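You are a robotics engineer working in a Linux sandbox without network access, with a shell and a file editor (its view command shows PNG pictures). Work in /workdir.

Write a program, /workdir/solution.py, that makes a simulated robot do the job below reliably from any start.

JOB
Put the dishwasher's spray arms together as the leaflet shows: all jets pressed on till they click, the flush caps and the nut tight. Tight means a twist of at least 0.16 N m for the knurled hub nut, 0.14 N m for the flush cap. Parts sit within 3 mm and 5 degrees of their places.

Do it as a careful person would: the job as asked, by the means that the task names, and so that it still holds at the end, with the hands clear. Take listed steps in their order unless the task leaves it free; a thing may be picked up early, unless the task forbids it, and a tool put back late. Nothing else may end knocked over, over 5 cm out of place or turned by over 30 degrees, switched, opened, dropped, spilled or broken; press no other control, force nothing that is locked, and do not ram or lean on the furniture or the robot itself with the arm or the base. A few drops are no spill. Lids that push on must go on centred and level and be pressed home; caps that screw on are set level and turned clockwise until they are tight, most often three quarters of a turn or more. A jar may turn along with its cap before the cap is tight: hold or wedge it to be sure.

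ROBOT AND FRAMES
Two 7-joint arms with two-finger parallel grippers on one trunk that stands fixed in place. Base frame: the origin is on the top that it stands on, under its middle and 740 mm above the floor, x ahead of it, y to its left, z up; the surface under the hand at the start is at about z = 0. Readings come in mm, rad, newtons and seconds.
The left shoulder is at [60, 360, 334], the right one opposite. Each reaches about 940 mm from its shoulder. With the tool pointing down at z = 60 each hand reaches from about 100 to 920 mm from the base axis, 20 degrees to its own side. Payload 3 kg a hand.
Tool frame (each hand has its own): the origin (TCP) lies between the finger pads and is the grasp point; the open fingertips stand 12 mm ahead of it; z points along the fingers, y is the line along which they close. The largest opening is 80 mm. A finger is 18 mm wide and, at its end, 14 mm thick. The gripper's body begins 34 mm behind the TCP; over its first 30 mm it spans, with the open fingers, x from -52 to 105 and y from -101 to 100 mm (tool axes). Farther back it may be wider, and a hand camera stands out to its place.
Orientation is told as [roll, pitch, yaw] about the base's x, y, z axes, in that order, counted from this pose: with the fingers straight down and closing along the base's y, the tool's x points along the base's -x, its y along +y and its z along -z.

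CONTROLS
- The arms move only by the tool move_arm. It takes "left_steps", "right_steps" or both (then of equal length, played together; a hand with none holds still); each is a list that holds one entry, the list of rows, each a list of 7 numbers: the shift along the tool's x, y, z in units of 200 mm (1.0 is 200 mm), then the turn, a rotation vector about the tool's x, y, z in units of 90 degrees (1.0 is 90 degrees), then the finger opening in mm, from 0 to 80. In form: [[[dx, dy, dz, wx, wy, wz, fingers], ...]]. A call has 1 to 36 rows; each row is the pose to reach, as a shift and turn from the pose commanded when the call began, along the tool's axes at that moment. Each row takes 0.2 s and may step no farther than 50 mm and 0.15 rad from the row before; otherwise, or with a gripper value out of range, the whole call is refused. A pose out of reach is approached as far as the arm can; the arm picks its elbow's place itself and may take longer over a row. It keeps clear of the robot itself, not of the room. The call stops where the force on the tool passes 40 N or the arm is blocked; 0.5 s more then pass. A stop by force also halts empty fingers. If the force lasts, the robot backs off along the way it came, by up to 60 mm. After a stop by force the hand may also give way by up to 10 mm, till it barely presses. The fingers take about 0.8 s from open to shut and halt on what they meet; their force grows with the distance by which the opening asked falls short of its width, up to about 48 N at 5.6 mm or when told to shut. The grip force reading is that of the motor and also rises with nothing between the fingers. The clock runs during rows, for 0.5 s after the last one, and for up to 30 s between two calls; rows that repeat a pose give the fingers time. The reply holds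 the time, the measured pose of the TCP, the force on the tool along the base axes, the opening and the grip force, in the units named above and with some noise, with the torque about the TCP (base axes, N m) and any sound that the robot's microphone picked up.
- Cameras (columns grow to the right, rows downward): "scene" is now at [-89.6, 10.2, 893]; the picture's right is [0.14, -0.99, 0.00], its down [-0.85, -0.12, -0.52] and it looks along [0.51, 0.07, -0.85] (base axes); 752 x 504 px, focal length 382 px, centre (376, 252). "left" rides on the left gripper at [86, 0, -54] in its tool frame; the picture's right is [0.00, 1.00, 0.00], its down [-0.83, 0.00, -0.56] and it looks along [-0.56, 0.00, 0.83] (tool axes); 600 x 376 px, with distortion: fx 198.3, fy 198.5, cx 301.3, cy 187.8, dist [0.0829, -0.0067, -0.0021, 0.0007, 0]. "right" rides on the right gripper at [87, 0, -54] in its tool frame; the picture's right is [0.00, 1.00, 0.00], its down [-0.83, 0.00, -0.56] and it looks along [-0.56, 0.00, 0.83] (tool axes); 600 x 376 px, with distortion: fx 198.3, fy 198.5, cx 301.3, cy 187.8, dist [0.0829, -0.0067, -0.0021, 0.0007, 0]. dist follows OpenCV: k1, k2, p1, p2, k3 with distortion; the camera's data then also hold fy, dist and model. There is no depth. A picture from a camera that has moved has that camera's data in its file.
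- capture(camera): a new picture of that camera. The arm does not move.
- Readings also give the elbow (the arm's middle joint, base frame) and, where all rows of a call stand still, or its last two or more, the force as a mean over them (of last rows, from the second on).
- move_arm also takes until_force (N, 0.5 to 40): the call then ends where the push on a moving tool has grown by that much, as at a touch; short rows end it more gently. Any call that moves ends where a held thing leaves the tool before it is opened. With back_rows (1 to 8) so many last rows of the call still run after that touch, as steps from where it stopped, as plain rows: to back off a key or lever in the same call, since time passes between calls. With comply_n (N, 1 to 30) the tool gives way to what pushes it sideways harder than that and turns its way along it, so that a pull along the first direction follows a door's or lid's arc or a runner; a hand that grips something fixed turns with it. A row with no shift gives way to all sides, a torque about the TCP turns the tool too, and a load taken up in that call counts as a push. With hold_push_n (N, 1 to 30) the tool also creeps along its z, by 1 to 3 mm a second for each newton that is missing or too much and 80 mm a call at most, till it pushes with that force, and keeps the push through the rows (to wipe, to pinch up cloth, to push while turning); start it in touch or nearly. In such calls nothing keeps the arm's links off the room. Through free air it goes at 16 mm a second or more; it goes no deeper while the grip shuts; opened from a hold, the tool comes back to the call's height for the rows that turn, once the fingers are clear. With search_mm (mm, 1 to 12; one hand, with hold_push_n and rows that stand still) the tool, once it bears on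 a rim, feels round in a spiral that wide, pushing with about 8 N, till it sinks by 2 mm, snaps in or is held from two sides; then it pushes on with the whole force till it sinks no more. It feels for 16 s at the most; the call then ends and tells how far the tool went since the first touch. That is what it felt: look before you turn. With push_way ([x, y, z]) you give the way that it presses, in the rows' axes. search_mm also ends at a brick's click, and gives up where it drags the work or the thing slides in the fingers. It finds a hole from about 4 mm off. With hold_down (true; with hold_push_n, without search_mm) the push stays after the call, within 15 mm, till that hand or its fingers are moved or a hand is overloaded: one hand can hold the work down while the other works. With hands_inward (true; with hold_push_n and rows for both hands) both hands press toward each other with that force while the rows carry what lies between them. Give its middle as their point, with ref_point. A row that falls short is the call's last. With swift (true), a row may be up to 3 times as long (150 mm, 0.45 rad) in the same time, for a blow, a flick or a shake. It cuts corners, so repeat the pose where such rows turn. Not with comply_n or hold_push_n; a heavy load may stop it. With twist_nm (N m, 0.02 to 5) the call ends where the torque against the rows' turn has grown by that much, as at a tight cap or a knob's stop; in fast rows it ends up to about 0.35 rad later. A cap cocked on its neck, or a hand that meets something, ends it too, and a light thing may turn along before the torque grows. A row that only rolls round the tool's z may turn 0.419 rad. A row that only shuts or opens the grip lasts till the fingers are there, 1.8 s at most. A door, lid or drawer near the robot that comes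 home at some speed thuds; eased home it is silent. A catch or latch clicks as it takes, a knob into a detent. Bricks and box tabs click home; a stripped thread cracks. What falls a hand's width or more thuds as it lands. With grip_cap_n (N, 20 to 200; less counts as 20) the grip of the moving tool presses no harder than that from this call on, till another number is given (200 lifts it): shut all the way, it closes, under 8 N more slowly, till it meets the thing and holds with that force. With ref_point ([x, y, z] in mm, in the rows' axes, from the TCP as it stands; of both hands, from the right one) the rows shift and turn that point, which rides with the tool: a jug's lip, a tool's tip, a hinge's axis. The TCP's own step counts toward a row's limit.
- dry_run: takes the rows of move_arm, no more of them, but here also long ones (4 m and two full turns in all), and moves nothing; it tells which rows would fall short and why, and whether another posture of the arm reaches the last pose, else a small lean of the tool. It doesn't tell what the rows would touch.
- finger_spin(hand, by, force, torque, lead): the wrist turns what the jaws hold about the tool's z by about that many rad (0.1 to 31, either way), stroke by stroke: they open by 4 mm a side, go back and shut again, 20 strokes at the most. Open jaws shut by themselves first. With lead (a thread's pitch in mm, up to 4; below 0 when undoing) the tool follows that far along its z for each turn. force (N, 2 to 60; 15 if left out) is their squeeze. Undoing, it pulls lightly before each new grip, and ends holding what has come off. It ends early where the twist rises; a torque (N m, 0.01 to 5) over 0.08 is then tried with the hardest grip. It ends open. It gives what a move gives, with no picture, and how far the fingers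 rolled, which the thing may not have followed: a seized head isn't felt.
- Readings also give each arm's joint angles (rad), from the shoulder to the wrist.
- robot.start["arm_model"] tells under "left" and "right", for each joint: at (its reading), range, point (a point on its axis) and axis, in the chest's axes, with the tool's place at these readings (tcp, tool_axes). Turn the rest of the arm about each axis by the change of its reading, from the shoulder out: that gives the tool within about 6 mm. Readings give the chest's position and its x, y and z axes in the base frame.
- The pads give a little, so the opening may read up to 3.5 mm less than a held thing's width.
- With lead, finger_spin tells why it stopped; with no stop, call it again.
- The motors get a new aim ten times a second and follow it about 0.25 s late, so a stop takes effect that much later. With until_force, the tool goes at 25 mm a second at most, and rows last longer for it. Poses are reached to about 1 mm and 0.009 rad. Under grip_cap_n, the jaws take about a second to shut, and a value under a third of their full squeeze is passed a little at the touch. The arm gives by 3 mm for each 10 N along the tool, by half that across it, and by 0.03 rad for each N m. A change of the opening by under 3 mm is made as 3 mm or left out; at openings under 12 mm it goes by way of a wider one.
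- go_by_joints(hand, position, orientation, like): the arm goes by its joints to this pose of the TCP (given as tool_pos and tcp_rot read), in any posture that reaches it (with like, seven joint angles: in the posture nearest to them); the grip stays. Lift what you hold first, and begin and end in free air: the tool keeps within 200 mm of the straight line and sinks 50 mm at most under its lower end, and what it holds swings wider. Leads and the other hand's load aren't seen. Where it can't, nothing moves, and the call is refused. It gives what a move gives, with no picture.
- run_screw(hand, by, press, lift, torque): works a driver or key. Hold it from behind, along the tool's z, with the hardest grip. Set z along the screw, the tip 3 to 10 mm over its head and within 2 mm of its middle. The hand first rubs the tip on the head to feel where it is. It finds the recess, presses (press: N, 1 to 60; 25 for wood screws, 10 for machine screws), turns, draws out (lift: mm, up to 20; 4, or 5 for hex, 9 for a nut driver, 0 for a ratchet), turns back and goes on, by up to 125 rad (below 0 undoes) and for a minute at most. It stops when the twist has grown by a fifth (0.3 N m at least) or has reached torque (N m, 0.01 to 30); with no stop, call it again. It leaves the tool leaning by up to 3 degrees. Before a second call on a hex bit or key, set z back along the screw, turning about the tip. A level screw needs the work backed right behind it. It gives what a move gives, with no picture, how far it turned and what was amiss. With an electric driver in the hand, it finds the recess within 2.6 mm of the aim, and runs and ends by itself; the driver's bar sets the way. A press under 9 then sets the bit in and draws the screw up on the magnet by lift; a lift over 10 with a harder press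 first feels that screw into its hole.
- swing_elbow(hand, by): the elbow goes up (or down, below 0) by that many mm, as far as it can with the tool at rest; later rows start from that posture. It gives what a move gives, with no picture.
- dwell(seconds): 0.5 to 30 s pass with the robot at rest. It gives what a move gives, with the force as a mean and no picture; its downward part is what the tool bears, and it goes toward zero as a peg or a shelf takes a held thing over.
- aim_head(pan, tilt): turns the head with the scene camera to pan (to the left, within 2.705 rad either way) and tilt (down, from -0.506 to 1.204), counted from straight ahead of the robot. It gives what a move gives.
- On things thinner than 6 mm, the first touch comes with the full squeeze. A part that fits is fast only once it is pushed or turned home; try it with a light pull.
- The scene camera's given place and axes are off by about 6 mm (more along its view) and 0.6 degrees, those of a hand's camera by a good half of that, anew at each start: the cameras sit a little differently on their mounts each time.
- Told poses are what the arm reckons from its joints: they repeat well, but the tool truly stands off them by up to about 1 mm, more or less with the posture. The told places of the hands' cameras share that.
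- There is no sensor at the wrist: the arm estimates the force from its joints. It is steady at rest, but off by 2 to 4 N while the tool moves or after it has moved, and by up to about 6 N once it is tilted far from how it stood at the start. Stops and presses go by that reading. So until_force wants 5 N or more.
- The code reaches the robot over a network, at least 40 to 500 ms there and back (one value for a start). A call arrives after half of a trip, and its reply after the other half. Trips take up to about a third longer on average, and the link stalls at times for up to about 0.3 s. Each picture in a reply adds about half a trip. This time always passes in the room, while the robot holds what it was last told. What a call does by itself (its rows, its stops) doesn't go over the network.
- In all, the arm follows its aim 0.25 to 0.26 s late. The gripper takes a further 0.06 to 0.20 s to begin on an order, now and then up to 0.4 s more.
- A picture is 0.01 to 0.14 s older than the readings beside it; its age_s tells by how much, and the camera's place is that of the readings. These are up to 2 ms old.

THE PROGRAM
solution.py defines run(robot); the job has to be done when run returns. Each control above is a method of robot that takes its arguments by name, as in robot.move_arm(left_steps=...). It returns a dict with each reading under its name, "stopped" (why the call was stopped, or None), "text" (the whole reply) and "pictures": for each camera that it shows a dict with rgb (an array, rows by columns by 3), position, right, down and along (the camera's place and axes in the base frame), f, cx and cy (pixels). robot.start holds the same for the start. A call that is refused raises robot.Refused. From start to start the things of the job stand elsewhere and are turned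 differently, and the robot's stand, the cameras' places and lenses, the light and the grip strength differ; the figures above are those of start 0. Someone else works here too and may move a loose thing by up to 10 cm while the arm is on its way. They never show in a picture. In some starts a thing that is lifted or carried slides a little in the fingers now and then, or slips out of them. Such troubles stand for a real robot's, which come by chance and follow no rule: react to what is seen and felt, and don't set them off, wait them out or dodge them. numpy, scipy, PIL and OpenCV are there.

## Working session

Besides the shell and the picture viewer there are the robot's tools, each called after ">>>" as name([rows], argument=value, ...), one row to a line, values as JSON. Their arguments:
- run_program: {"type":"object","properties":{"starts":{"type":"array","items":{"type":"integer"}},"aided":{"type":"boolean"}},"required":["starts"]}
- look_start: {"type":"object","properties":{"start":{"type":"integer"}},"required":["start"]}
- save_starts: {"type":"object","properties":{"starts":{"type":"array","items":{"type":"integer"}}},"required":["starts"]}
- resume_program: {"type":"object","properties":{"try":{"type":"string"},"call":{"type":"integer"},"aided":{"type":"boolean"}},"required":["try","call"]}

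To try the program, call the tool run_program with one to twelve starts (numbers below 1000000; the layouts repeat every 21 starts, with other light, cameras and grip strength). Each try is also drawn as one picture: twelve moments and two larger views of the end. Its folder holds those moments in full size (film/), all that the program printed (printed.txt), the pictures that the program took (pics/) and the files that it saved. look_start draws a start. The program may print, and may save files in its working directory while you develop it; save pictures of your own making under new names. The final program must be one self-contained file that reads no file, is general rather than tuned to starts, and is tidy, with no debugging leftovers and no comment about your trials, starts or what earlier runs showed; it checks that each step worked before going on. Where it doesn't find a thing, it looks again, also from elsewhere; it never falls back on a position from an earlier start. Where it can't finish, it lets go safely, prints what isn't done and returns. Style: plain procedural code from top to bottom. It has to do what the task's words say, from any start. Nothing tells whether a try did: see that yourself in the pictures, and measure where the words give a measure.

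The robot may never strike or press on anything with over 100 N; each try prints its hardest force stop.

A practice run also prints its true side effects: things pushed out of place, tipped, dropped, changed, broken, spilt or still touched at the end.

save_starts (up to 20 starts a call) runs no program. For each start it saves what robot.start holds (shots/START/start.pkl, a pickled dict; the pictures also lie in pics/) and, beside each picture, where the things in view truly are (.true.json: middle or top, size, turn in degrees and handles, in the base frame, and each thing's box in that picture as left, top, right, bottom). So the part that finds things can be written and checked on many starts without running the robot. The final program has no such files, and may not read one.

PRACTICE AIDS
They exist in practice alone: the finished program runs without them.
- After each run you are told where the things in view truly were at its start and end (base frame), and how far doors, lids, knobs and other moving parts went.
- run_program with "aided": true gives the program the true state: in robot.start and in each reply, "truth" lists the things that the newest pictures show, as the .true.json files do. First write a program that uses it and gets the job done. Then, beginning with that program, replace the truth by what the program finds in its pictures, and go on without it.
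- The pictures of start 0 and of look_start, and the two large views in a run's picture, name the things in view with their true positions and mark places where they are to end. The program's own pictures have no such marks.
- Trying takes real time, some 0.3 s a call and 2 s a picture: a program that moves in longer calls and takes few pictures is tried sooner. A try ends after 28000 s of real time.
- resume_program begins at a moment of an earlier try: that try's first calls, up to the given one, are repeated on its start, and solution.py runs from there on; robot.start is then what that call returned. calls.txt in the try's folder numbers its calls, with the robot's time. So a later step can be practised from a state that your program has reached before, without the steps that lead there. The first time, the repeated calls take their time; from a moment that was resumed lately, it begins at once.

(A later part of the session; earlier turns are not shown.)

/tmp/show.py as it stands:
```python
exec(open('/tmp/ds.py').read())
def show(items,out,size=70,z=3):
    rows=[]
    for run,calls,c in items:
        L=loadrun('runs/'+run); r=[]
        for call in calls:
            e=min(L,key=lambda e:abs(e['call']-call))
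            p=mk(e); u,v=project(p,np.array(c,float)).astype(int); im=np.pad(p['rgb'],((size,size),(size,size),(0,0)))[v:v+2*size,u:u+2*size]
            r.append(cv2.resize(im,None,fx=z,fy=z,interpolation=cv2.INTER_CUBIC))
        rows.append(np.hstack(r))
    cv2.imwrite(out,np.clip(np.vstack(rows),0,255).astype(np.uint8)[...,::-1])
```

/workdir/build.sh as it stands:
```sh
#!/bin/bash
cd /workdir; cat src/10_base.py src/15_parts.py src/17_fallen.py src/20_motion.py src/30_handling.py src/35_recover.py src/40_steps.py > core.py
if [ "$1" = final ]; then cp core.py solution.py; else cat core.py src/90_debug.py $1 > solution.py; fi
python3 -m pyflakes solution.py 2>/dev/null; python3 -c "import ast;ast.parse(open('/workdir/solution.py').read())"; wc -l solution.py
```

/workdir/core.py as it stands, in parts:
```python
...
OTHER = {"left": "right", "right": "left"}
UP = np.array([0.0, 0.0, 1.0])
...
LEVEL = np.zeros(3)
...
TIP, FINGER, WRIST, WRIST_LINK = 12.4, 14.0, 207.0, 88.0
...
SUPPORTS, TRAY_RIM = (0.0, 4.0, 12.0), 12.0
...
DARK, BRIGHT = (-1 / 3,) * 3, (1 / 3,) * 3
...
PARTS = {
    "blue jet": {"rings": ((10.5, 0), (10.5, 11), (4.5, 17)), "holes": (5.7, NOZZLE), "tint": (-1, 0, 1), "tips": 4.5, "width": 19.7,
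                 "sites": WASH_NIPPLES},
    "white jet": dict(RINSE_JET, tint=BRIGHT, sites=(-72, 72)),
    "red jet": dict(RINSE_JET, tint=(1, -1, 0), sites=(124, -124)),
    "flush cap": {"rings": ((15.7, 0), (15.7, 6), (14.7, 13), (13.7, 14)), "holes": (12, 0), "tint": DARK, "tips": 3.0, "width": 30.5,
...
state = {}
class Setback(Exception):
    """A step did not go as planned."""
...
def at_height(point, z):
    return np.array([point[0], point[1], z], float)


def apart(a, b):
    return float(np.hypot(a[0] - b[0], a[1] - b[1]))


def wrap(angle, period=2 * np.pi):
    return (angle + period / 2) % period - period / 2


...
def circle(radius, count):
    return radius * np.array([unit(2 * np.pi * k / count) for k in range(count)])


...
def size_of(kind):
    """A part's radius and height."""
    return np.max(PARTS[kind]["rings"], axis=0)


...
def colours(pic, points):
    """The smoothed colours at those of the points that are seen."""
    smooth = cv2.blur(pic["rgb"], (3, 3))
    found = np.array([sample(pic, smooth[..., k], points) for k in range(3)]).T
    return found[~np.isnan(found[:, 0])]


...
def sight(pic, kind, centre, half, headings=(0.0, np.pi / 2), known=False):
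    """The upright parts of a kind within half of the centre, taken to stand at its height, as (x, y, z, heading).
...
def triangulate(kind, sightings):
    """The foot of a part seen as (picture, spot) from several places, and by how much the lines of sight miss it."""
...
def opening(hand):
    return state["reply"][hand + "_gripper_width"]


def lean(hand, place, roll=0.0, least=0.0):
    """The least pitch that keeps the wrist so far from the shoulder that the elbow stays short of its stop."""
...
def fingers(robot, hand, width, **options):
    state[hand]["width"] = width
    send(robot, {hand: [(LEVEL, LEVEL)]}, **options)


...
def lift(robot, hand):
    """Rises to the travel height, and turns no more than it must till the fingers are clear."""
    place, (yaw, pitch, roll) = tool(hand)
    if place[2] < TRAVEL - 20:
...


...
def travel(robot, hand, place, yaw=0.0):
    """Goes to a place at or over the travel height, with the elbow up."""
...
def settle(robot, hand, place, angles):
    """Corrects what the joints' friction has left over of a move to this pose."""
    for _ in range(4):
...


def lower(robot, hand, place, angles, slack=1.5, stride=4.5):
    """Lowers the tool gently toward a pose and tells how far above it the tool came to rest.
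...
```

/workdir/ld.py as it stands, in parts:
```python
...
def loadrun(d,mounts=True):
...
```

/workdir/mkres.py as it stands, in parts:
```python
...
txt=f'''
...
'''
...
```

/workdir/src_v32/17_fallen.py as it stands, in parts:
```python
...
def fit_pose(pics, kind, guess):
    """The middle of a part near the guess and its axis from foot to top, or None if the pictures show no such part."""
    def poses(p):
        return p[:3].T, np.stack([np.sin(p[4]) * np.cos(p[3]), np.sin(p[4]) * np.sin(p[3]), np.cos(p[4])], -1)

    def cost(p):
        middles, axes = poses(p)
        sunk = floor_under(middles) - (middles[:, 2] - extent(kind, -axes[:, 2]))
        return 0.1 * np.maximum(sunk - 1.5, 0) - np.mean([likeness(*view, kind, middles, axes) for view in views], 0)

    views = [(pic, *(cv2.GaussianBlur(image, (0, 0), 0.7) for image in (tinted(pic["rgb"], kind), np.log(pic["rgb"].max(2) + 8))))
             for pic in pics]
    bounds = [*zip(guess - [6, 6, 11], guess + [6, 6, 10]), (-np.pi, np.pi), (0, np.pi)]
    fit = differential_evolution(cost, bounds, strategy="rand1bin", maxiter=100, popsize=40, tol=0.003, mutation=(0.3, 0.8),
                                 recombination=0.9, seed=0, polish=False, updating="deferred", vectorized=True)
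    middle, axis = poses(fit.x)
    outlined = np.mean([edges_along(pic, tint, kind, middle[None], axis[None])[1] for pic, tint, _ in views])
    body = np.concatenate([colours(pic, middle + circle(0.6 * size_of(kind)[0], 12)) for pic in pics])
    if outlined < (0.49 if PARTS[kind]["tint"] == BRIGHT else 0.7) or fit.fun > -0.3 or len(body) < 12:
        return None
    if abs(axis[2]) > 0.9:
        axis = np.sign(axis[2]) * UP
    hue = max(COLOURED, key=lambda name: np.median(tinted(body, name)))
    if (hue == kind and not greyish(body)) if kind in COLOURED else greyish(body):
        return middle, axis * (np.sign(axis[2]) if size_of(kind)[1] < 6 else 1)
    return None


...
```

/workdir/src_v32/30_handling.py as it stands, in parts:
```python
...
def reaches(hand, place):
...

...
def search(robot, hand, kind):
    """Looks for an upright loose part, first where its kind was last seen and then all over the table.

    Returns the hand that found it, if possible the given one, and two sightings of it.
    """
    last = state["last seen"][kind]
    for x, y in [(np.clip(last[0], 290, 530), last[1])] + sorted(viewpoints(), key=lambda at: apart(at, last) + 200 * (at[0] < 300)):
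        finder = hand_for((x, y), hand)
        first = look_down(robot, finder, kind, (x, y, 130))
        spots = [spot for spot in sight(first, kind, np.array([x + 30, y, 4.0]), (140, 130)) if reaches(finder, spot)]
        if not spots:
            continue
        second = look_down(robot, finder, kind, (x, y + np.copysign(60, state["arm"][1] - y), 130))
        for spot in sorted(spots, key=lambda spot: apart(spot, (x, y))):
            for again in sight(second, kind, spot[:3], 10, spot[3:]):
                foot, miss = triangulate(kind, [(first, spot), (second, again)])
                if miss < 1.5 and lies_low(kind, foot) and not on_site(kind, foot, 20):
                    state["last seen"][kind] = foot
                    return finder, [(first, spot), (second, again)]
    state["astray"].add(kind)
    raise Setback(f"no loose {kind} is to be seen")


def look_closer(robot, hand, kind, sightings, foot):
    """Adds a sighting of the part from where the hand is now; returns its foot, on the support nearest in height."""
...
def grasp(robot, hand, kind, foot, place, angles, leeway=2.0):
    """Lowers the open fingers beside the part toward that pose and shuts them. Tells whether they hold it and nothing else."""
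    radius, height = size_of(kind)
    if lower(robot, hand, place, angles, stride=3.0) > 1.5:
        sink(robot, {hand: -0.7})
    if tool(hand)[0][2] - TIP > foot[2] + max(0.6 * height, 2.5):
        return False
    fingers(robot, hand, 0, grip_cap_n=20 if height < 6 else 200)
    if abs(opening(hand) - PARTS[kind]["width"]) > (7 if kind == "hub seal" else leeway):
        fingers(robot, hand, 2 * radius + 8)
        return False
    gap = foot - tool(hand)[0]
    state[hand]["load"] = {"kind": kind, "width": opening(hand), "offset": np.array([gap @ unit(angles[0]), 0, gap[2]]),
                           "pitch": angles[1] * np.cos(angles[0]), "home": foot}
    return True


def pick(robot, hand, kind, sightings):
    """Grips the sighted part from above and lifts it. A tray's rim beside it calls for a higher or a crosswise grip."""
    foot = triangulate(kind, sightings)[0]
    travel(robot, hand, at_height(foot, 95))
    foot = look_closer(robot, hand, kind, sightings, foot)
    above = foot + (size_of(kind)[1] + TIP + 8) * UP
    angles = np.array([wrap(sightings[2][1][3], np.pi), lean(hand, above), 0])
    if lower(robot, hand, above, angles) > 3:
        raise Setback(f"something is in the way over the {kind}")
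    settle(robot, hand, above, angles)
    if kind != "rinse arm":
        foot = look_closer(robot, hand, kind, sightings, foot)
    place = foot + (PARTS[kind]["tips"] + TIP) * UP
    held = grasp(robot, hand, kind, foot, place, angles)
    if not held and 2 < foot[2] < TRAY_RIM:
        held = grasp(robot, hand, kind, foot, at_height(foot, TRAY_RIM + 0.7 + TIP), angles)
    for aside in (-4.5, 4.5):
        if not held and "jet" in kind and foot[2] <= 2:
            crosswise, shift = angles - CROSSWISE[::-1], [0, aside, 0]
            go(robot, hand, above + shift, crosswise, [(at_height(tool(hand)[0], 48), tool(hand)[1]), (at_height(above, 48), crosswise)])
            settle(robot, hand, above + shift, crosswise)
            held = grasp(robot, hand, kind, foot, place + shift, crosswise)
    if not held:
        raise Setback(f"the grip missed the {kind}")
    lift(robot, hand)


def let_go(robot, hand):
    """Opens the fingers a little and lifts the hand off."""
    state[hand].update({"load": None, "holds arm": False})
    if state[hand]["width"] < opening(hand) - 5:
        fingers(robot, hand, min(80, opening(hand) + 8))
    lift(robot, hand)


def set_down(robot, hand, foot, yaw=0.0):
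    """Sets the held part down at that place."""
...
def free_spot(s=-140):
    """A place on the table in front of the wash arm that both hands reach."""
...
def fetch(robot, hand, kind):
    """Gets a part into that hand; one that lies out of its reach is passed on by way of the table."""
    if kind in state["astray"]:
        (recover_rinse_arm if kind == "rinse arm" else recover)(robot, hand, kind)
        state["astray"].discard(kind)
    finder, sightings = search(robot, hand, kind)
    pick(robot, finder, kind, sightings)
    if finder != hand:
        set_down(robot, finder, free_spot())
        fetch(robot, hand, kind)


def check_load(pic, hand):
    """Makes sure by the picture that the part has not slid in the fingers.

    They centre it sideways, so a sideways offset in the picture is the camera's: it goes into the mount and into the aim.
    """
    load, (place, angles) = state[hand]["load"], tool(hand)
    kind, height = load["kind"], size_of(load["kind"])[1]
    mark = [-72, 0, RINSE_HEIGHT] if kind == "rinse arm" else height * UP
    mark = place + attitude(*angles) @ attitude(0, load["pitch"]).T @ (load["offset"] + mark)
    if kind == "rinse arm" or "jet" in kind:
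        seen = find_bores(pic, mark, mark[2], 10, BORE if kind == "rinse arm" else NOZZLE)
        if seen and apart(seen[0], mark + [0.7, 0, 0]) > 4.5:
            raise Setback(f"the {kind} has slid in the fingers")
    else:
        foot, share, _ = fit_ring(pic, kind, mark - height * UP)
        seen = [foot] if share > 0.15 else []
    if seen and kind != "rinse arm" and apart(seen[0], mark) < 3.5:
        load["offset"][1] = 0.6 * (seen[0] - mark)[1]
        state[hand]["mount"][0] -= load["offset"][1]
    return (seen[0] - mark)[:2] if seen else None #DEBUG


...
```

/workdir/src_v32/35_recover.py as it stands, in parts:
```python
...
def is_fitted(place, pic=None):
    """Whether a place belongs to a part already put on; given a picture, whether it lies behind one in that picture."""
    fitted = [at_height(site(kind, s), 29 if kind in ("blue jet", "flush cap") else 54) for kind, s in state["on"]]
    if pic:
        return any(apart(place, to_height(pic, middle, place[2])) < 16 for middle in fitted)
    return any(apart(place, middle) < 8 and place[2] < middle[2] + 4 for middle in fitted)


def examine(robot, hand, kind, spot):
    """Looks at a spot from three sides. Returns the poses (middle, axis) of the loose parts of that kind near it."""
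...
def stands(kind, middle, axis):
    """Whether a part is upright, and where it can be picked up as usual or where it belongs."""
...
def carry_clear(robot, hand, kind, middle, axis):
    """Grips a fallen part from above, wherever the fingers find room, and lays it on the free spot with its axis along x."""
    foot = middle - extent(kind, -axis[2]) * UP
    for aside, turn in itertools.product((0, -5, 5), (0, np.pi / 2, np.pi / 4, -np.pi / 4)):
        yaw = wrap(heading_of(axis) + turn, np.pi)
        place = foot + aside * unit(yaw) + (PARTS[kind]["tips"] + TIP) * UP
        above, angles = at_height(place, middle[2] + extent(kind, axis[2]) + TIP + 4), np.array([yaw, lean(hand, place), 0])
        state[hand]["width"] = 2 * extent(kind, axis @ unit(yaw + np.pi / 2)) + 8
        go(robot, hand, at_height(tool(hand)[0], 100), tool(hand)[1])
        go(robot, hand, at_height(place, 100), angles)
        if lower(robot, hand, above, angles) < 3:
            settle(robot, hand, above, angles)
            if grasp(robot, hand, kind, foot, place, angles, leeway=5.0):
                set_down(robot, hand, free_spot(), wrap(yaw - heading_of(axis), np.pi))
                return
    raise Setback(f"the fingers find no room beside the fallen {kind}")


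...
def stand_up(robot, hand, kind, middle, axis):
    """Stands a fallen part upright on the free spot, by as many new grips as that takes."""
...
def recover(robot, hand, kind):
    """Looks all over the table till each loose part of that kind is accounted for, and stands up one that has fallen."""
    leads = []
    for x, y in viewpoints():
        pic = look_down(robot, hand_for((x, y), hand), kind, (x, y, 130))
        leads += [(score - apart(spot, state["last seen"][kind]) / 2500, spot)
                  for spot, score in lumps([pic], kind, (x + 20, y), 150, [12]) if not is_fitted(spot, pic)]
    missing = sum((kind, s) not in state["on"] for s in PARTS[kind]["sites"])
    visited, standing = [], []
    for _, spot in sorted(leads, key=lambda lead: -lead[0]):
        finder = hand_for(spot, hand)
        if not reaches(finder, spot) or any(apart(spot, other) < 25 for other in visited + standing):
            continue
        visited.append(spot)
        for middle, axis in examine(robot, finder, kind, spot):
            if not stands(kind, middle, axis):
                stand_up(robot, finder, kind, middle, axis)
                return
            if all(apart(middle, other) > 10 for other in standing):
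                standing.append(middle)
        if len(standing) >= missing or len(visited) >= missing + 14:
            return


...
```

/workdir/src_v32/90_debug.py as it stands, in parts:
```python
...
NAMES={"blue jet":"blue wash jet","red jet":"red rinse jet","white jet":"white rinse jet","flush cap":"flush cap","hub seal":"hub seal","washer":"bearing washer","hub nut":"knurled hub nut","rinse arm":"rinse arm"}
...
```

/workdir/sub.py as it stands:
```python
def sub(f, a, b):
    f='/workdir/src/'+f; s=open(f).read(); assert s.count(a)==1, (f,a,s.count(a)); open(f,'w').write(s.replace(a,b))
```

```bash
cd /workdir && cat > /tmp/fix.py <<'E'
import sys; sys.path.insert(0,'/workdir')
from sub import sub
s=open('/workdir/src/30_handling.py').read()
a=s.index('def pick(robot'); b=s.index('def let_go(')
new='''def pick(robot, hand, kind, sightings):
    """Grips the sighted part from above and lifts it. One that was missed at this place before is only carried clear."""
    foot, height = triangulate(kind, sightings)[0], size_of(kind)[1]
    travel(robot, hand, at_height(foot, 95))
    foot = look_closer(robot, hand, kind, sightings, foot)
    if apart(foot, state.pop("missed", LEVEL)) < 8 and kind != "rinse arm":
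        carry_clear(robot, hand, kind, foot + height / 2 * UP, UP)
        return
    state["missed"], above = foot, foot + (height + TIP + 8) * UP
    angles = np.array([wrap(sightings[2][1][3], np.pi), lean(hand, above), 0])
    if lower(robot, hand, above, angles) > 2:
        raise Setback(f"something is in the way over the {kind}")
    settle(robot, hand, above, angles)
    if kind != "rinse arm":
        foot = look_closer(robot, hand, kind, sightings, foot)
    held = grasp(robot, hand, kind, foot, foot + (PARTS[kind]["tips"] + TIP) * UP, angles)
    if not held and 2 < foot[2] < TRAY_RIM:
        held = grasp(robot, hand, kind, foot, at_height(foot, TRAY_RIM + 0.7 + TIP), angles)
    if not held:
        raise Setback(f"the grip missed the {kind}")
    del state["missed"]
    lift(robot, hand)


'''
open('/workdir/src/30_handling.py','w').write(s[:a]+new+s[b:])
sub('30_handling.py','''    if finder != hand:
        set_down(robot, finder, free_spot())
        fetch(robot, hand, kind)
''','''    if state[OTHER[hand]]["load"]:
        set_down(robot, OTHER[hand], free_spot())
    if not state[hand]["load"]:
        fetch(robot, hand, kind)
''')
sub('30_handling.py','''    return (seen[0] - mark)[:2] if seen else None #DEBUG
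''','')
sub('30_handling.py','''        spots = [spot for spot in sight(first, kind, np.array([x + 30, y, 4.0]), (140, 130)) if reaches(finder, spot)]
''','''        spots = [spot for spot in sight(first, kind, np.array([x + 30, y, 4.0]), (140, 130))
                 if reaches(finder, spot) and not is_fitted(spot[:3] + size_of(kind)[1] * UP, first)]
''')
sub('30_handling.py','''    fingers(robot, hand, 0, grip_cap_n=20 if height < 6 else 200)
''','''    fingers(robot, hand, 0, grip_cap_n=20 if height < 6 else 200)
    if opening(hand) < 2:
        raise Setback(f"the fingers shut on no {kind}")
''')
sub('35_recover.py','''29 if kind in ("blue jet", "flush cap") else 54)''','''29 if kind in ("blue jet", "flush cap") else 57)''')
sub('35_recover.py','''place[2] < middle[2] + 4 for''','''place[2] < middle[2] + 7 for''')
sub('35_recover.py','''        if not reaches(finder, spot) or any(apart(spot, other) < 25 for other in visited + standing):
            continue
        visited.append(spot)
        for middle, axis in examine(robot, finder, kind, spot):
            if not stands(kind, middle, axis):
                stand_up(robot, finder, kind, middle, axis)
                return
            if all(apart(middle, other) > 10 for other in standing):
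                standing.append(middle)
        if len(standing) >= missing or len(visited) >= missing + 14:
            return
''','''        on_table = spot[0] < 640 and -500 < spot[1] - state["arm"][1] < 620
        if not on_table or not reaches(finder, spot) or any(apart(spot, other) < 25 for other in visited + standing):
            continue
        visited.append(spot)
        poses = examine(robot, finder, kind, spot)
        standing += [middle for middle, axis in poses if stands(kind, middle, axis) and all(apart(middle, other) > 10 for other in standing)]
        fallen = [pose for pose in poses if not stands(kind, *pose)]
        if len(standing) >= missing or len(visited) > missing + 14:
            return
        if fallen:
            stand_up(robot, finder, kind, *fallen[0])
            return
''')
sub('35_recover.py','''Grips a fallen part from above, wherever''','''Grips a part from above, wherever''')
sub('35_recover.py','''raise Setback(f"the fingers find no room beside the fallen {kind}")''','''raise Setback(f"the fingers find no room beside the {kind}")''')
E
python3 /tmp/fix.py && ./build.sh && cat > /tmp/a.py <<'E'
exec(open('/tmp/show.py').read())
for d in sorted(glob.glob('runs/033_*')):
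    L=loadrun(d); out={}
    for e in L[::3]:
        if e['load'] or not e['truth'] or e['place'][2]<90: continue
        for t in e['truth']:
            for k in ('hub seal','washer','flush cap','white jet'):
                if t['name']==NAMES[k] and apart(t['centre'],e['place'])<50 and len(out.get(k,[]))<4:
                    p=mk(e); b=colours(p,np.array(t['centre'],float)+circle(0.6*size_of(k)[0],12))
                    if len(b)>8: out.setdefault(k,[]).append(round(float(np.median(b)/np.median(p['rgb'][:200])),2))
    print(d,out)
E
python3 /tmp/a.py
```

```text
1400 solution.py
runs/033_start64 {'white jet': [0.92, 0.99, 1.28, 0.95], 'flush cap': [0.2, 0.2], 'hub seal': [0.22, 0.17, 0.57, 0.67], 'washer': [0.96, 1.19, 0.89, 0.72]}
runs/033_start65 {'flush cap': [0.23, 0.22, 0.21, 0.22], 'hub seal': [0.21, 0.18, 0.61, 0.53], 'washer': [1.59, 0.7, 0.5, 0.5], 'white jet': [1.23]}
runs/033_start67 {'flush cap': [0.25, 0.2, 0.21, 0.2], 'washer': [1.28, 1.18, 0.51, 0.51], 'white jet': [1.09, 1.0], 'hub seal': [0.62, 0.6]}
runs/033_start68 {'flush cap': [0.18, 0.45, 0.33, 0.57], 'hub seal': [0.66, 0.72, 0.56, 0.57], 'washer': [0.9, 0.73, 0.55, 0.55], 'white jet': [1.11, 1.09, 1.14]}
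runs/033_start69 {'white jet': [1.22, 1.17, 1.23, 1.25], 'washer': [0.94, 1.05, 0.99, 0.96], 'flush cap': [0.19, 0.15, 0.17, 0.21], 'hub seal': [0.15, 0.27, 0.29, 0.19]}
runs/033_start70 {'washer': [0.88, 0.88, 0.9, 1.06], 'flush cap': [0.19, 0.18, 0.2], 'hub seal': [0.14, 0.13, 0.13, 0.16]}
runs/033_start72 {'white jet': [1.24, 1.08, 1.19, 1.17], 'flush cap': [0.21, 0.22, 0.14, 0.18], 'hub seal': [0.17, 0.17, 0.53, 0.45], 'washer': [0.88, 0.82, 0.87, 0.92]}
runs/033_start73 {'white jet': [1.14], 'washer': [0.86, 0.92, 1.18, 1.2], 'flush cap': [0.25, 0.23, 0.23, 0.2], 'hub seal': [0.2, 0.57]}
```

```bash
cd /workdir && cat > /tmp/fix.py <<'E'
import sys; sys.path.insert(0,'/workdir')
from sub import sub
sub('17_fallen.py','''    if abs(axis[2]) > 0.9:
''','''    if PARTS[kind]["tint"] == DARK and np.median(body) > 0.5 * np.median(pics[0]["rgb"][:200]):
        return None
    if abs(axis[2]) > 0.9:
''')
E
python3 /tmp/fix.py && cat > /tmp/ex.py <<'E'
def after_restore(robot):
    state['last seen']['washer']=np.array([425.,-167,4]); DBG['calls']=531
    state['right']['width']=10; state['left']['width']=state['reply']['left_gripper_width']
NSTEPS=2
E
python3 mkres.py 033_start73 "put on the washer" /tmp/ex.py; sed -n 525,535p runs/033_start73/calls.txt | cut -c1-150; grep -n "^59[0-2]\|^58[6-9]" runs/033_start73/calls.txt | cut -c1-150
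```

```text
1416 solution.py
033_start73 put on the washer call 513
525 789.4 s move_arm
526 790.9 s move_arm
527 792.3 s move_arm
528 797.3 s move_arm
529 800.6 s move_arm
530 804.5 s move_arm
531 804.8 s capture
532 808.5 s move_arm
533 810.6 s move_arm
534 811.8 s move_arm
535 815.7 s move_arm
586:586 886.7 s move_arm
587:587 886.9 s capture
588:588 897.1 s move_arm
589:589 897.4 s capture
590:590 898.8 s move_arm
591:591 899.1 s capture
592:592 901.1 s move_arm
```

```bash
cd /workdir && ./build.sh inject.py
```

```text
1431 solution.py
```

>>> run_program(starts=[70,73,74,75,76,77,78,79,80,81,82,84], aided=true)

```text
start 70: the program ran to its end; ended at 3203 s after 1760 calls; force stops 0; side effects: none; picture: runs/034_start70/film.png
truly, at the start (base frame, mm): wash arm middle [476.0, 122.0, 34.0], turned 89.0 degrees; hub seal middle [328.0, -260.0, 14.0], turned -90.0 degrees; rinse arm middle [440.0, -183.0, 15.0], turned -90.0 degrees; bearing washer middle [382.0, -260.0, 14.0], turned -90.0 degrees; knurled hub nut middle [440.0, -260.0, 11.0], turned -90.0 degrees; blue wash jet middle [325.0, 510.0, 13.0], turned -90.0 degrees; blue wash jet middle [324.0, 365.0, 9.0], turned 174.0 degrees; blue wash jet middle [383.0, 510.0, 13.0], turned -90.0 degrees; blue wash jet middle [397.0, 449.0, 13.0], turned -83.0 degrees; blue wash jet middle [440.0, 510.0, 13.0], turned -90.0 degrees; blue wash jet middle [564.0, 288.0, 9.0], turned 78.0 degrees; flush cap middle [500.0, -260.0, 11.0], turned -90.0 degrees; flush cap middle [558.0, -260.0, 11.0], turned -90.0 degrees; red rinse jet middle [498.0, 510.0, 13.0], turned -90.0 degrees; white rinse jet middle [529.0, 451.0, 13.0], turned -31.0 degrees; white rinse jet middle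 [555.0, 510.0, 13.0], turned -90.0 degrees
truly, at the end (base frame, mm): wash arm middle [455.0, -20.0, 34.0], turned 90.0 degrees; hub seal middle [455.0, -20.0, 30.0], turned -16.0 degrees; rinse arm middle [455.0, -20.0, 43.0], turned -90.0 degrees; bearing washer middle [455.0, -20.0, 50.0], turned -90.0 degrees; knurled hub nut middle [455.0, -20.0, 59.0], turned -89.0 degrees; blue wash jet middle [455.0, -90.0, 29.0], turned -79.0 degrees; blue wash jet middle [455.0, 50.0, 29.0], turned 172.0 degrees; blue wash jet middle [454.0, -132.0, 29.0], turned -90.0 degrees; blue wash jet middle [454.0, -174.0, 29.0], turned -81.0 degrees; blue wash jet middle [456.0, 134.0, 29.0], turned -90.0 degrees; blue wash jet middle [455.0, 92.0, 29.0], turned 79.0 degrees; flush cap middle [454.0, -228.0, 27.0], turned -90.0 degrees; flush cap middle [456.0, 188.0, 27.0], turned -72.0 degrees; red rinse jet middle [497.0, 510.0, 13.0], turned -90.0 degrees; white rinse jet middle [344.0, -20.0, 9.0], turned -132.0 degrees; white rinse jet middle [555.0, 510.0, 13.0], turned -90.0 degrees
 [0. 0. 0.] -> 0.54 p=[337.8 -19.6  56.8] F=[0.4, -1.3, 0.3] Tz=0.01 w=27.8 gf=0.1
[ 3122.8 #1718] fingers  left 0 -> None p=[337.6 -19.7  56.9] F=[0.1, -1.3, 0.4] Tz=0.01 w=19.2 gf=45.3
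[ 3122.8 #1718] grasp  left white jet [338.07 -19.66  39.36] [338.07 -19.66  56.26] [0. 0. 0.] -> True 
[ 3124.1 #1719] EVENT {'stopped': 'stopped in row 2 (left hand): the held thing left the tool; the commanded pose is now the measured one'} [338.3, -19.4, 109.7] [-1.1, 0.2, -2.0] 0.0
press on the white jet at -72 mm: the white jet slipped out of the fingers
[ 3132.0 #1722] JOINTS left [0.309, -0.452, -0.967, 2.667, -0.518, 0.817, -0.237] -> [-0.658, -0.272, 0.04, 2.691, 0.016, 0.723, -0.632] [384.4, 591.1, 219.9] None
[ 3138.7 #1726] locate_arm  left 0 -> ({..},{-154: '[454.71  49.29  37.  ]', -112: '[454.91  91.42  37.  ]', -70: '[455.01 133.56  37.  ]'}) arm=[455.3 203.4] 89.8
press on the white jet at -72 mm: the nipple is not where it should be
[ 3149.2 #1732] locate_arm  left 0 -> ({..},{-154: '[454.65  49.15  37.  ]', -112: '[454.82  91.34  37.  ]', -70: '[455.   133.39  37.  ]'}) arm=[455.3 203.3] 89.8
press on the white jet at -72 mm: the nipple is not where it should be
[ 3159.2 #1737] locate_arm  left 0 -> ({..},{-154: '[454.89  49.    37.  ]', -112: '[455.04  91.15  37.  ]', -70: '[455.18 133.28  37.  ]'}) arm=[455.4 203.1] 89.8
press on the white jet at -72 mm: the nipple is not where it should be
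[ 3168.9 #1742] locate_arm  left 0 -> ({..},{-154: '[454.72  48.96  37.  ]', -112: '[454.93  91.12  37.  ]', -70: '[455.12 133.34  37.  ]'}) arm=[455.5 203.1] 89.7
press on the white jet at -72 mm: the nipple is not where it should be
[ 3178.2 #1747] locate_arm  left 0 -> ({..},{-154: '[454.73  48.98  37.  ]', -112: '[454.85  91.16  37.  ]', -70: '[454.95 133.27  37.  ]'}) arm=[455.1 203.1] 89.8
press on the white jet at -72 mm: the nipple is not where it should be
[ 3187.4 #1752] locate_arm  left 0 -> ({..},{-154: '[454.58  49.13  37.  ]', -112: '[454.68  91.34  37.  ]', -70: '[454.82 133.41  37.  ]'}) arm=[455.  203.3] 89.8
press on the white jet at -72 mm: the nipple is not where it should be
[ 3196.5 #1757] locate_arm  left 0 -> ({..},{-154: '[454.67  49.22  37.  ]', -112: '[454.79  91.42  37.  ]', -70: '[454.97 133.48  37.  ]'}) arm=[455.2 203.4] 89.8
press on the white jet at -72 mm: the nipple is not where it should be
Not done: press on the white jet at -72 mm; press on the white jet at 72 mm; press on the red jet at 124 mm; press on the red jet at -124 mm

start 73: the program ran to its end; ended at 2299 s after 1420 calls; force stops 0; side effects: none; picture: runs/034_start73/film.png
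truly, at the start (base frame, mm): wash arm middle [452.0, 121.0, 34.0], turned -85.0 degrees; hub seal middle [363.0, -264.0, 14.0], turned -92.0 degrees; rinse arm middle [477.0, -190.0, 15.0], turned -92.0 degrees; bearing washer middle [417.0, -265.0, 14.0], turned -92.0 degrees; knurled hub nut middle [475.0, -267.0, 11.0], turned -92.0 degrees; blue wash jet middle [325.0, 510.0, 13.0], turned -90.0 degrees; blue wash jet middle [323.0, 368.0, 9.0], turned 30.0 degrees; blue wash jet middle [383.0, 510.0, 13.0], turned -90.0 degrees; blue wash jet middle [369.0, 452.0, 13.0], turned 142.0 degrees; blue wash jet middle [440.0, 510.0, 13.0], turned -90.0 degrees; blue wash jet middle [517.0, 408.0, 13.0], turned 179.0 degrees; flush cap middle [534.0, -269.0, 11.0], turned -92.0 degrees; flush cap middle [592.0, -270.0, 11.0], turned -92.0 degrees; red rinse jet middle [498.0, 510.0, 13.0], turned -90.0 degrees; white rinse jet middle [403.0, 404.0, 13.0], turned -153.0 degrees; white rinse jet middle [555.0, 510.0, 13.0], turned -90.0 degrees
truly, at the end (base frame, mm): wash arm middle [451.0, 120.0, 34.0], turned -85.0 degrees; rinse arm middle [451.0, 120.0, 43.0], turned 95.0 degrees; bearing washer middle [333.0, -19.0, 2.0], turned -90.0 degrees; knurled hub nut middle [476.0, -272.0, 11.0], turned -91.0 degrees; blue wash jet middle [457.0, 50.0, 29.0], turned -90.0 degrees; blue wash jet middle [439.0, 274.0, 29.0], turned 27.0 degrees; blue wash jet middle [460.0, 9.0, 29.0], turned -91.0 degrees; blue wash jet middle [463.0, -33.0, 29.0], turned 141.0 degrees; blue wash jet middle [445.0, 190.0, 29.0], turned -90.0 degrees; blue wash jet middle [442.0, 232.0, 29.0], turned 179.0 degrees; flush cap middle [467.0, -87.0, 27.0], turned -92.0 degrees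; flush cap middle [435.0, 328.0, 27.0], turned -93.0 degrees; white rinse jet middle [403.0, 404.0, 13.0], turned -153.0 degrees; white rinse jet middle [555.0, 510.0, 13.0], turned -90.0 degrees; grey jet tray middle [440.0, 475.0, 6.0], turned -90.0 degrees; grey arm tray middle [477.0, -238.0, 6.0], turned -91.0 degrees
truly, parts that move: salad spinner lid turns from 0 (shut) to 105 (open) degrees: -0 at the start, -0 to -0 on the way, -0 at the end
[469.    76.29  12.  ] -> () TRUE []
[ 1842.8 #1143] fit [332.6 -19.3   2.2] [-117.  174.] score 0.51
[ 1842.8 #1143] fit [321.1 -58.3  69.7] [40. 69.] score 0.1
[ 1842.8 #1143] fit [321.9  12.3  59.5] [-37.  65.] score 0.1
[ 1842.8 #1143] examine  right washer [331.5  -19.71  12.  ] -> (([332.55 -19.27   2.16],[0. 0. 1.])) TRUE [([333.0, -19.0, 2.0], 0)]
[ 1842.8 #1143] recover  right washer -> None 
put on the washer: no loose washer is to be seen
[ 1968.3 #1224] JOINTS right [0.651, -0.658, -0.707, 2.883, -0.545, 0.869, 0.436] -> [0.026, -0.529, 0.003, 2.911, 0.005, 0.763, 0.028] [383.1, -350.7, 219.3] None
[ 2005.7 #1249] fit [436.3  64.9  28. ] [ 5. 98.] score 0.16
[ 2005.7 #1249] fit [459.5  66.7  34.9] [-174.  102.] score 0.16
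[ 2005.7 #1249] fit [432.5  45.3  68.3] [ 6. 95.] score 0.16
[ 2005.7 #1249] examine  right washer [469.    76.29  12.  ] -> () TRUE []
[ 2024.0 #1255] fit [332.2 -19.3   2.1] [-78. 174.] score 0.47
[ 2024.0 #1255] fit [322.1 -56.4  65. ] [-144.  114.] score 0.1
[ 2024.0 #1255] fit [321.9  12.   59.8] [-38.  67.] score 0.1
[ 2024.0 #1255] examine  right washer [331.5  -19.71  12.  ] -> (([332.17 -19.28   2.05],[0. 0. 1.])) TRUE [([333.0, -19.0, 2.0], 0)]
[ 2024.0 #1255] recover  right washer -> None 
[ 2060.5 #1274] JOINTS right [0.576, -0.614, -0.616, 2.887, -0.466, 0.841, 0.374] -> [0.031, -0.527, 0.007, 2.908, 0.002, 0.77, 0.033] [383.1, -348.1, 220.0] None
put on the washer: no loose washer is to be seen
[ 2186.3 #1359] fit [459.6  66.4  35.2] [ 68. 125.] score 0.17
[ 2186.3 #1359] fit [440.3  43.6  69.2] [ 0. 96.] score 0.18
[ 2186.3 #1359] fit [436.   60.2  25.7] [-1. 89.] score 0.14
[ 2186.3 #1359] examine  right washer [470.5   76.29  12.  ] -> () TRUE []
[ 2205.1 #1365] fit [332.2 -19.1   2.2] [-89. 174.] score 0.5
[ 2205.1 #1365] fit [320.8 -55.8  66.7] [38. 66.] score 0.12
[ 2205.1 #1365] fit [318.6  14.   59.4] [-38.  68.] score 0.1
[ 2205.1 #1365] examine  right washer [331.5  -19.71  12.  ] -> (([332.23 -19.15   2.18],[0. 0. 1.])) TRUE [([333.0, -19.0, 2.0], 0)]
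[ 2205.1 #1365] recover  right washer -> None 
[ 2240.9 #1384] JOINTS right [0.56, -0.611, -0.604, 2.887, -0.459, 0.834, 0.368] -> [-0.01, -0.525, 0.051, 2.908, 0.033, 0.764, 0.01] [384.2, -349.1, 219.8] None
put on the washer: no loose washer is to be seen
Not done: put on the washer; put on the hub nut; tighten the hub nut; press on the white jet at -72 mm; press on the white jet at 72 mm; press on the red jet at 124 mm; press on the red jet at -124 mm

start 74: the program ran to its end; ended at 2938 s after 1839 calls; force stops 2, the hardest at 40 N; side effects: none; picture: runs/034_start74/film.png
truly, at the start (base frame, mm): wash arm middle [471.0, 68.0, 34.0], turned -92.0 degrees; hub seal middle [336.0, -308.0, 14.0], turned -89.0 degrees; rinse arm middle [446.0, -229.0, 15.0], turned -89.0 degrees; bearing washer middle [390.0, -307.0, 14.0], turned -89.0 degrees; knurled hub nut middle [448.0, -306.0, 11.0], turned -89.0 degrees; blue wash jet middle [325.0, 460.0, 13.0], turned -90.0 degrees; blue wash jet middle [437.0, 382.0, 13.0], turned 104.0 degrees; blue wash jet middle [383.0, 460.0, 13.0], turned -90.0 degrees; blue wash jet middle [370.0, 317.0, 9.0], turned 82.0 degrees; blue wash jet middle [440.0, 460.0, 13.0], turned -90.0 degrees; blue wash jet middle [533.0, 409.0, 13.0], turned -171.0 degrees; flush cap middle [508.0, -305.0, 11.0], turned -89.0 degrees; flush cap middle [566.0, -304.0, 11.0], turned -89.0 degrees; red rinse jet middle [498.0, 460.0, 13.0], turned -90.0 degrees; white rinse jet middle [554.0, 297.0, 9.0], turned -125.0 degrees; white rinse jet middle [555.0, 460.0, 13.0], turned -90.0 degrees
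truly, at the end (base frame, mm): wash arm middle [458.0, 58.0, 34.0], turned -101.0 degrees; rinse arm middle [458.0, 58.0, 43.0], turned 79.0 degrees; bearing washer middle [458.0, 58.0, 50.0], turned -94.0 degrees; knurled hub nut middle [458.0, 58.0, 59.0], turned -97.0 degrees; blue wash jet middle [471.0, 127.0, 29.0], turned -98.0 degrees; blue wash jet middle [445.0, -11.0, 29.0], turned 99.0 degrees; blue wash jet middle [438.0, -52.0, 29.0], turned -100.0 degrees; blue wash jet middle [479.0, 168.0, 29.0], turned 146.0 degrees; blue wash jet middle [430.0, -93.0, 29.0], turned -99.0 degrees; blue wash jet middle [486.0, 209.0, 29.0], turned -75.0 degrees; flush cap middle [420.0, -146.0, 27.0], turned -109.0 degrees; flush cap middle [496.0, 263.0, 27.0], turned -97.0 degrees; red rinse jet middle [580.0, 36.0, 56.0], turned 156.0 degrees; white rinse jet middle [529.0, 45.0, 56.0], turned -124.0 degrees; white rinse jet middle [387.0, 71.0, 56.0], turned -90.0 degrees; red rinse jet middle [336.0, 81.0, 56.0], turned -167.0 degrees
t 0
[ 2852.2 #1771] lower  left [581.71  34.98  66.2 ] [0. 0. 0.] -> -0.10 p=[581.7  35.6  66.1] F=[0.0, -0.4, 0.1] Tz=0.16 w=17.2 gf=43.9
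[ 2858.3 #1778] EVENT {'heard': 'snap'} [582.3, 33.8, 65.0] [-9.9, 2.2, 24.7] 17.2
[ 2859.9 #1779] press  left {'left': '1.00', 'right': '0.98'} -> True p=[582.2  35.7  65.9] F=[-0.2, -0.8, -0.7] Tz=0.29 w=17.2 gf=44.2
[ 2861.0 #1780] fingers  left 25.20 -> None p=[582.3  35.7  66. ] F=[0.4, -0.8, 0.4] Tz=0.28 w=25.3 gf=0.1
[ 2866.2 #1784] locate_arm  left 0 -> ({..},{..}) arm=[460.1  58.4] 79.3
[ 2868.9 #1786] ===== press on the red jet at -124 mm (cpu 305)
[ 2873.5 #1789] locate_arm  left 0 -> ({..},{..}) arm=[460.5  58.2] 79.3
[ 2887.3 #1805] closer red jet [566.64 224.26   0.  ] tri [566.29 224.14   0.59] 0.13
[ 2891.1 #1806] lower  left [566.64 224.26  37.4 ] [0. 0. 0.] -> 0.00 p=[566.7 223.9  37.4] F=[-0.2, 0.5, 0.7] Tz=0.12 w=25.3 gf=0.0
[ 2893.7 #1810] closer red jet [566.64 224.26   0.  ] tri [566.13 224.27   0.89] 0.22
[ 2896.0 #1811] lower  left [566.64 224.26  16.9 ] [0. 0. 0.] -> 0.20 p=[566.3 223.7  17.1] F=[0.3, -0.9, 0.4] Tz=0.18 w=25.3 gf=0.1
[ 2897.1 #1812] fingers  left 0 -> None p=[566.2 223.6  17.2] F=[0.3, -1.1, 0.8] Tz=0.18 w=17.2 gf=43.7
[ 2897.1 #1812] grasp  left red jet [566.64 224.26   0.  ] [566.64 224.26  16.9 ] [0. 0. 0.] -> True 
[ 2901.0 #1815] HELD red rinse jet true-assumed [118.3 -22.9 -44.6] tilt 0
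[ 2901.0 #1815] locate_arm  left 0 -> ({..},{..}) arm=[460.5  58.1] 79.3
[ 2903.7 #1817] HELD red rinse jet true-assumed [241.3 -43.6 -59.8] tilt 0
[ 2903.7 #1817] check_load {..} left -> None 
[ 2912.5 #1820] lower  right [587.94  42.78  81.91] [0.   0.2  0.45] -> -0.01 p=[588.1  43.9  81.9] F=[1.9, -0.4, 0.8] Tz=0.18 w=0.0 gf=34.2
[ 2915.5 #1821] lower  left [338.11  80.17  75.2 ] [0. 0. 0.] -> 0.20 p=[337.6  80.5  75.4] F=[-1.0, 0.4, 0.9] Tz=0.1 w=17.2 gf=43.8
[ 2916.4 #1823] HELD red rinse jet true-assumed [241.4 -45.4 -10.3] tilt 0
[ 2918.6 #1824] lower  left [338.11  80.17  66.2 ] [0. 0. 0.] -> 1.90 p=[338.3  79.3  68.1] F=[0.6, -0.4, 1.2] Tz=0.17 w=17.2 gf=44.3
[ 2922.1 #1828] EVENT {'heard': 'snap'} [338.4, 79.3, 64.8] [-3.4, -0.9, 16.4] 17.2
[ 2923.1 #1829] press  left {'left': '1.00', 'right': '0.98'} -> True p=[338.3  80.8  67.4] F=[0.4, 0.2, -0.6] Tz=-0.08 w=17.2 gf=44.2
[ 2924.2 #1830] fingers  left 25.20 -> None p=[338.   80.5  68.3] F=[0.1, 0.2, 0.4] Tz=-0.09 w=25.3 gf=0.1
[ 2929.6 #1834] locate_arm  left 0 -> ({..},{..}) arm=[460.5  57.7] 79.3
The spray arms are assembled.

start 75: the program ran to its end; ended at 3217 s after 1621 calls; force stops 1, the hardest at 40 N; side effects: none; picture: runs/034_start75/film.png
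truly, at the start (base frame, mm): wash arm middle [492.0, 120.0, 34.0], turned -91.0 degrees; hub seal middle [361.0, -264.0, 14.0], turned -87.0 degrees; rinse arm middle [469.0, -182.0, 15.0], turned -87.0 degrees; bearing washer middle [415.0, -262.0, 14.0], turned -87.0 degrees; knurled hub nut middle [473.0, -259.0, 11.0], turned -87.0 degrees; blue wash jet middle [325.0, 510.0, 13.0], turned -90.0 degrees; blue wash jet middle [394.0, 459.0, 13.0], turned 30.0 degrees; blue wash jet middle [383.0, 510.0, 13.0], turned -90.0 degrees; blue wash jet middle [576.0, 270.0, 9.0], turned -134.0 degrees; blue wash jet middle [440.0, 510.0, 13.0], turned -90.0 degrees; blue wash jet middle [440.0, 440.0, 13.0], turned -90.0 degrees; flush cap middle [533.0, -256.0, 11.0], turned -87.0 degrees; flush cap middle [591.0, -254.0, 11.0], turned -87.0 degrees; red rinse jet middle [498.0, 510.0, 13.0], turned -90.0 degrees; white rinse jet middle [335.0, 366.0, 9.0], turned 175.0 degrees; white rinse jet middle [555.0, 510.0, 13.0], turned -90.0 degrees
truly, at the end (base frame, mm): wash arm middle [492.0, 119.0, 34.0], turned -91.0 degrees; hub seal middle [462.0, -2.0, 16.0], turned -94.0 degrees; rinse arm middle [469.0, -182.0, 15.0], turned -87.0 degrees; bearing washer middle [415.0, -262.0, 14.0], turned -87.0 degrees; knurled hub nut middle [473.0, -259.0, 11.0], turned -87.0 degrees; blue wash jet middle [493.0, 231.0, 29.0], turned -90.0 degrees; blue wash jet middle [490.0, -35.0, 29.0], turned 28.0 degrees; blue wash jet middle [493.0, 189.0, 29.0], turned -89.0 degrees; blue wash jet middle [494.0, 273.0, 29.0], turned -135.0 degrees; blue wash jet middle [491.0, 49.0, 29.0], turned -89.0 degrees; blue wash jet middle [491.0, 7.0, 29.0], turned -88.0 degrees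; flush cap middle [489.0, -89.0, 27.0], turned -88.0 degrees; flush cap middle [494.0, 327.0, 27.0], turned -86.0 degrees; white rinse jet middle [335.0, 366.0, 9.0], turned 175.0 degrees; white rinse jet middle [555.0, 512.0, 13.0], turned -90.0 degrees; red rinse jet middle [573.0, 408.0, 13.0], turned -157.0 degrees
truly, parts that move: burger press plunger slides from 0 (shut) to 85 (open) mm: -0 at the start, -0 to -0 on the way, -0 at the end
564] fit [494.4  57.1  14. ] [140. 180.] score -0.59
[ 3054.6 #1564] examine  right hub seal [511.    77.74  12.  ] -> () TRUE []
[ 3074.0 #1570] fit [453.9  58.9  50.6] [-166.  110.] score 0.26
[ 3074.0 #1570] fit [504.7 120.5  33.2] [155. 131.] score 0.12
[ 3074.0 #1570] fit [476.5 129.6  57.4] [153. 125.] score 0.12
[ 3074.0 #1570] examine  right hub seal [457.5   98.74  12.  ] -> () TRUE []
[ 3093.9 #1576] fit [ 346.1 -267.6   13.8] [-102.  148.] score 0.18
[ 3093.9 #1576] fit [ 388.9 -291.5   57.5] [39. 50.] score 0.13
[ 3093.9 #1576] fit [ 390.7 -237.6   54.7] [-35.  50.] score 0.14
[ 3093.9 #1576] examine  right hub seal [ 347.5  -268.26   12.  ] -> () TRUE []
[ 3116.6 #1583] fit [580.9 401.4   8.9] [-36. 172.] score 0.13
[ 3116.6 #1583] fit [575.3 439.6  69.6] [-148.  137.] score 0.11
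[ 3116.6 #1583] fit [557.2 426.6  63.4] [35. 55.] score 0.08
[ 3116.6 #1583] examine  left hub seal [577.   402.74  12.  ] -> () TRUE []
[ 3131.3 #1586] JOINTS left [-1.25, -0.344, 0.67, 2.684, 0.304, 0.757, -0.829] -> [-0.632, -0.276, 0.026, 2.693, -0.002, 0.728, -0.602] [385.4, 587.0, 220.0] None
[ 3141.0 #1592] fit [ 332.7 -186.    42.2] [136. 119.] score 0.17
[ 3141.0 #1592] fit [ 335.  -198.3   65.2] [-143.  125.] score 0.2
[ 3141.0 #1592] fit [ 344.9 -186.8   16.9] [ 3. 78.] score 0.22
[ 3141.0 #1592] examine  right hub seal [ 344.5  -191.26   12.  ] -> () TRUE []
[ 3161.1 #1598] fit [489.5 184.5  52. ] [ 78. 113.] score 0.18
[ 3161.1 #1598] fit [505.1 123.6  48.4] [102. 139.] score 0.14
[ 3161.1 #1598] fit [490.1 134.8  50.4] [135. 128.] score 0.17
[ 3161.1 #1598] examine  right hub seal [509.5  159.74  12.  ] -> () TRUE []
[ 3181.4 #1604] fit [ 546.7 -184.    19.3] [-0. 81.] score 0.16
[ 3181.4 #1604] fit [ 543.6 -164.1   29.4] [141. 113.] score 0.12
[ 3181.4 #1604] fit [ 595.1 -163.5   36.4] [ 9. 39.] score 0.16
[ 3181.4 #1604] examine  right hub seal [ 548.5  -188.26   12.  ] -> () TRUE []
[ 3181.4 #1604] recover  right hub seal -> None 
[ 3204.5 #1616] closer hub seal [471.16  -1.41   4.  ] tri [469.66  -1.45   5.74] 0.74
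[ 3213.0 #1619] lower  right [471.16  -1.41  28.4 ] [0. 0. 0.] -> 3.80 p=[470.8  -1.4  32.2] F=[-2.0, -0.5, 2.8] Tz=-0.18 w=43.6 gf=0.1
put on the hub seal: something is in the way over the hub seal
Not done: put on the hub seal; put on the rinse arm; put on the washer; put on the hub nut; tighten the hub nut; press on the white jet at -72 mm; press on the white jet at 72 mm; press on the red jet at 124 mm; press on the red jet at -124 mm

start 76: the program ran to its end; ended at 1101 s after 791 calls; force stops 0; side effects: none; picture: runs/034_start76/film.png
truly, at the start (base frame, mm): wash arm middle [425.0, 9.0, 34.0], turned -95.0 degrees; hub seal middle [377.0, -372.0, 14.0], turned -89.0 degrees; rinse arm middle [487.0, -293.0, 15.0], turned -89.0 degrees; bearing washer middle [431.0, -371.0, 14.0], turned -89.0 degrees; knurled hub nut middle [489.0, -370.0, 11.0], turned -89.0 degrees; blue wash jet middle [339.0, 413.0, 13.0], turned -88.0 degrees; blue wash jet middle [407.0, 348.0, 13.0], turned 157.0 degrees; blue wash jet middle [396.0, 415.0, 13.0], turned -88.0 degrees; blue wash jet middle [455.0, 281.0, 9.0], turned 146.0 degrees; blue wash jet middle [453.0, 418.0, 13.0], turned -88.0 degrees; blue wash jet middle [597.0, 252.0, 9.0], turned -11.0 degrees; flush cap middle [549.0, -368.0, 11.0], turned -89.0 degrees; flush cap middle [607.0, -367.0, 11.0], turned -89.0 degrees; red rinse jet middle [511.0, 420.0, 13.0], turned -88.0 degrees; white rinse jet middle [558.0, 225.0, 9.0], turned 116.0 degrees; white rinse jet middle [568.0, 423.0, 13.0], turned -88.0 degrees
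truly, at the end (base frame, mm): wash arm middle [426.0, 10.0, 34.0], turned -95.0 degrees; rinse arm middle [427.0, 10.0, 43.0], turned -95.0 degrees; bearing washer middle [463.0, -52.0, 2.0], turned 127.0 degrees; knurled hub nut middle [489.0, -370.0, 11.0], turned -89.0 degrees; blue wash jet middle [440.0, 164.0, 29.0], turned -87.0 degrees; blue wash jet middle [412.0, -143.0, 29.0], turned 154.0 degrees; blue wash jet middle [416.0, -101.0, 29.0], turned -81.0 degrees; blue wash jet middle [432.0, 80.0, 29.0], turned 146.0 degrees; blue wash jet middle [419.0, -59.0, 29.0], turned -88.0 degrees; blue wash jet middle [436.0, 122.0, 29.0], turned -10.0 degrees; flush cap middle [407.0, -197.0, 27.0], turned -89.0 degrees; flush cap middle [445.0, 217.0, 27.0], turned -88.0 degrees; red rinse jet middle [513.0, 420.0, 13.0], turned -87.0 degrees; white rinse jet middle [558.0, 225.0, 9.0], turned 116.0 degrees; white rinse jet middle [570.0, 423.0, 13.0], turned -87.0 degrees; red rinse jet middle [499.0, 349.0, 13.0], turned -154.0 degrees
.10 p=[428.4  11.6  60.5] F=[-1.4, 1.5, 1.8] Tz=-0.2 w=21.5 gf=0.0
[  830.5 #587] ===== put on the washer (cpu 27)
[  836.3 #593] closer washer [ 432.62 -370.98   12.  ] tri [ 431.87 -371.07   12.88] 0.46
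[  840.1 #594] lower  right [ 432.62 -370.98   36.4 ] [0. 0. 0.] -> 0.70 p=[ 433.  -370.4   37.1] F=[-1.0, 1.2, 0.2] Tz=0.03 w=37.7 gf=0.1
[  843.6 #599] closer washer [ 432.62 -370.98   12.  ] tri [ 432.09 -371.1    12.43] 0.41
[  845.4 #600] lower  right [ 432.62 -370.98   24.4 ] [0. 0. 0.] -> 0.20 p=[ 432.2 -370.6   24.6] F=[-1.5, 1.7, 1.3] Tz=0.11 w=37.7 gf=0.1
[  846.9 #601] fingers  right 0 -> None p=[ 432.3 -370.6   24.7] F=[-1.4, 1.7, 1.4] Tz=0.11 w=29.2 gf=17.9
[  846.9 #601] grasp  right washer [ 432.62 -370.98   12.  ] [ 432.62 -370.98   24.4 ] [0. 0. 0.] -> True 
[  848.1 #602] INJECT washer row 11 of 12 from [ 432.1 -370.5  110.8]
put on the washer: the washer slipped out of the fingers
[  861.0 #606] locate_arm  right 0 -> ({..},{..}) arm=[427.6  10.5] 84.4
[  864.1 #607] lower  right [427.55  10.52  70.4 ] [0. 0. 0.] -> 0.40 p=[427.9   9.7  70.8] F=[-0.3, 1.4, 2.5] Tz=-0.03 w=21.8 gf=0.1
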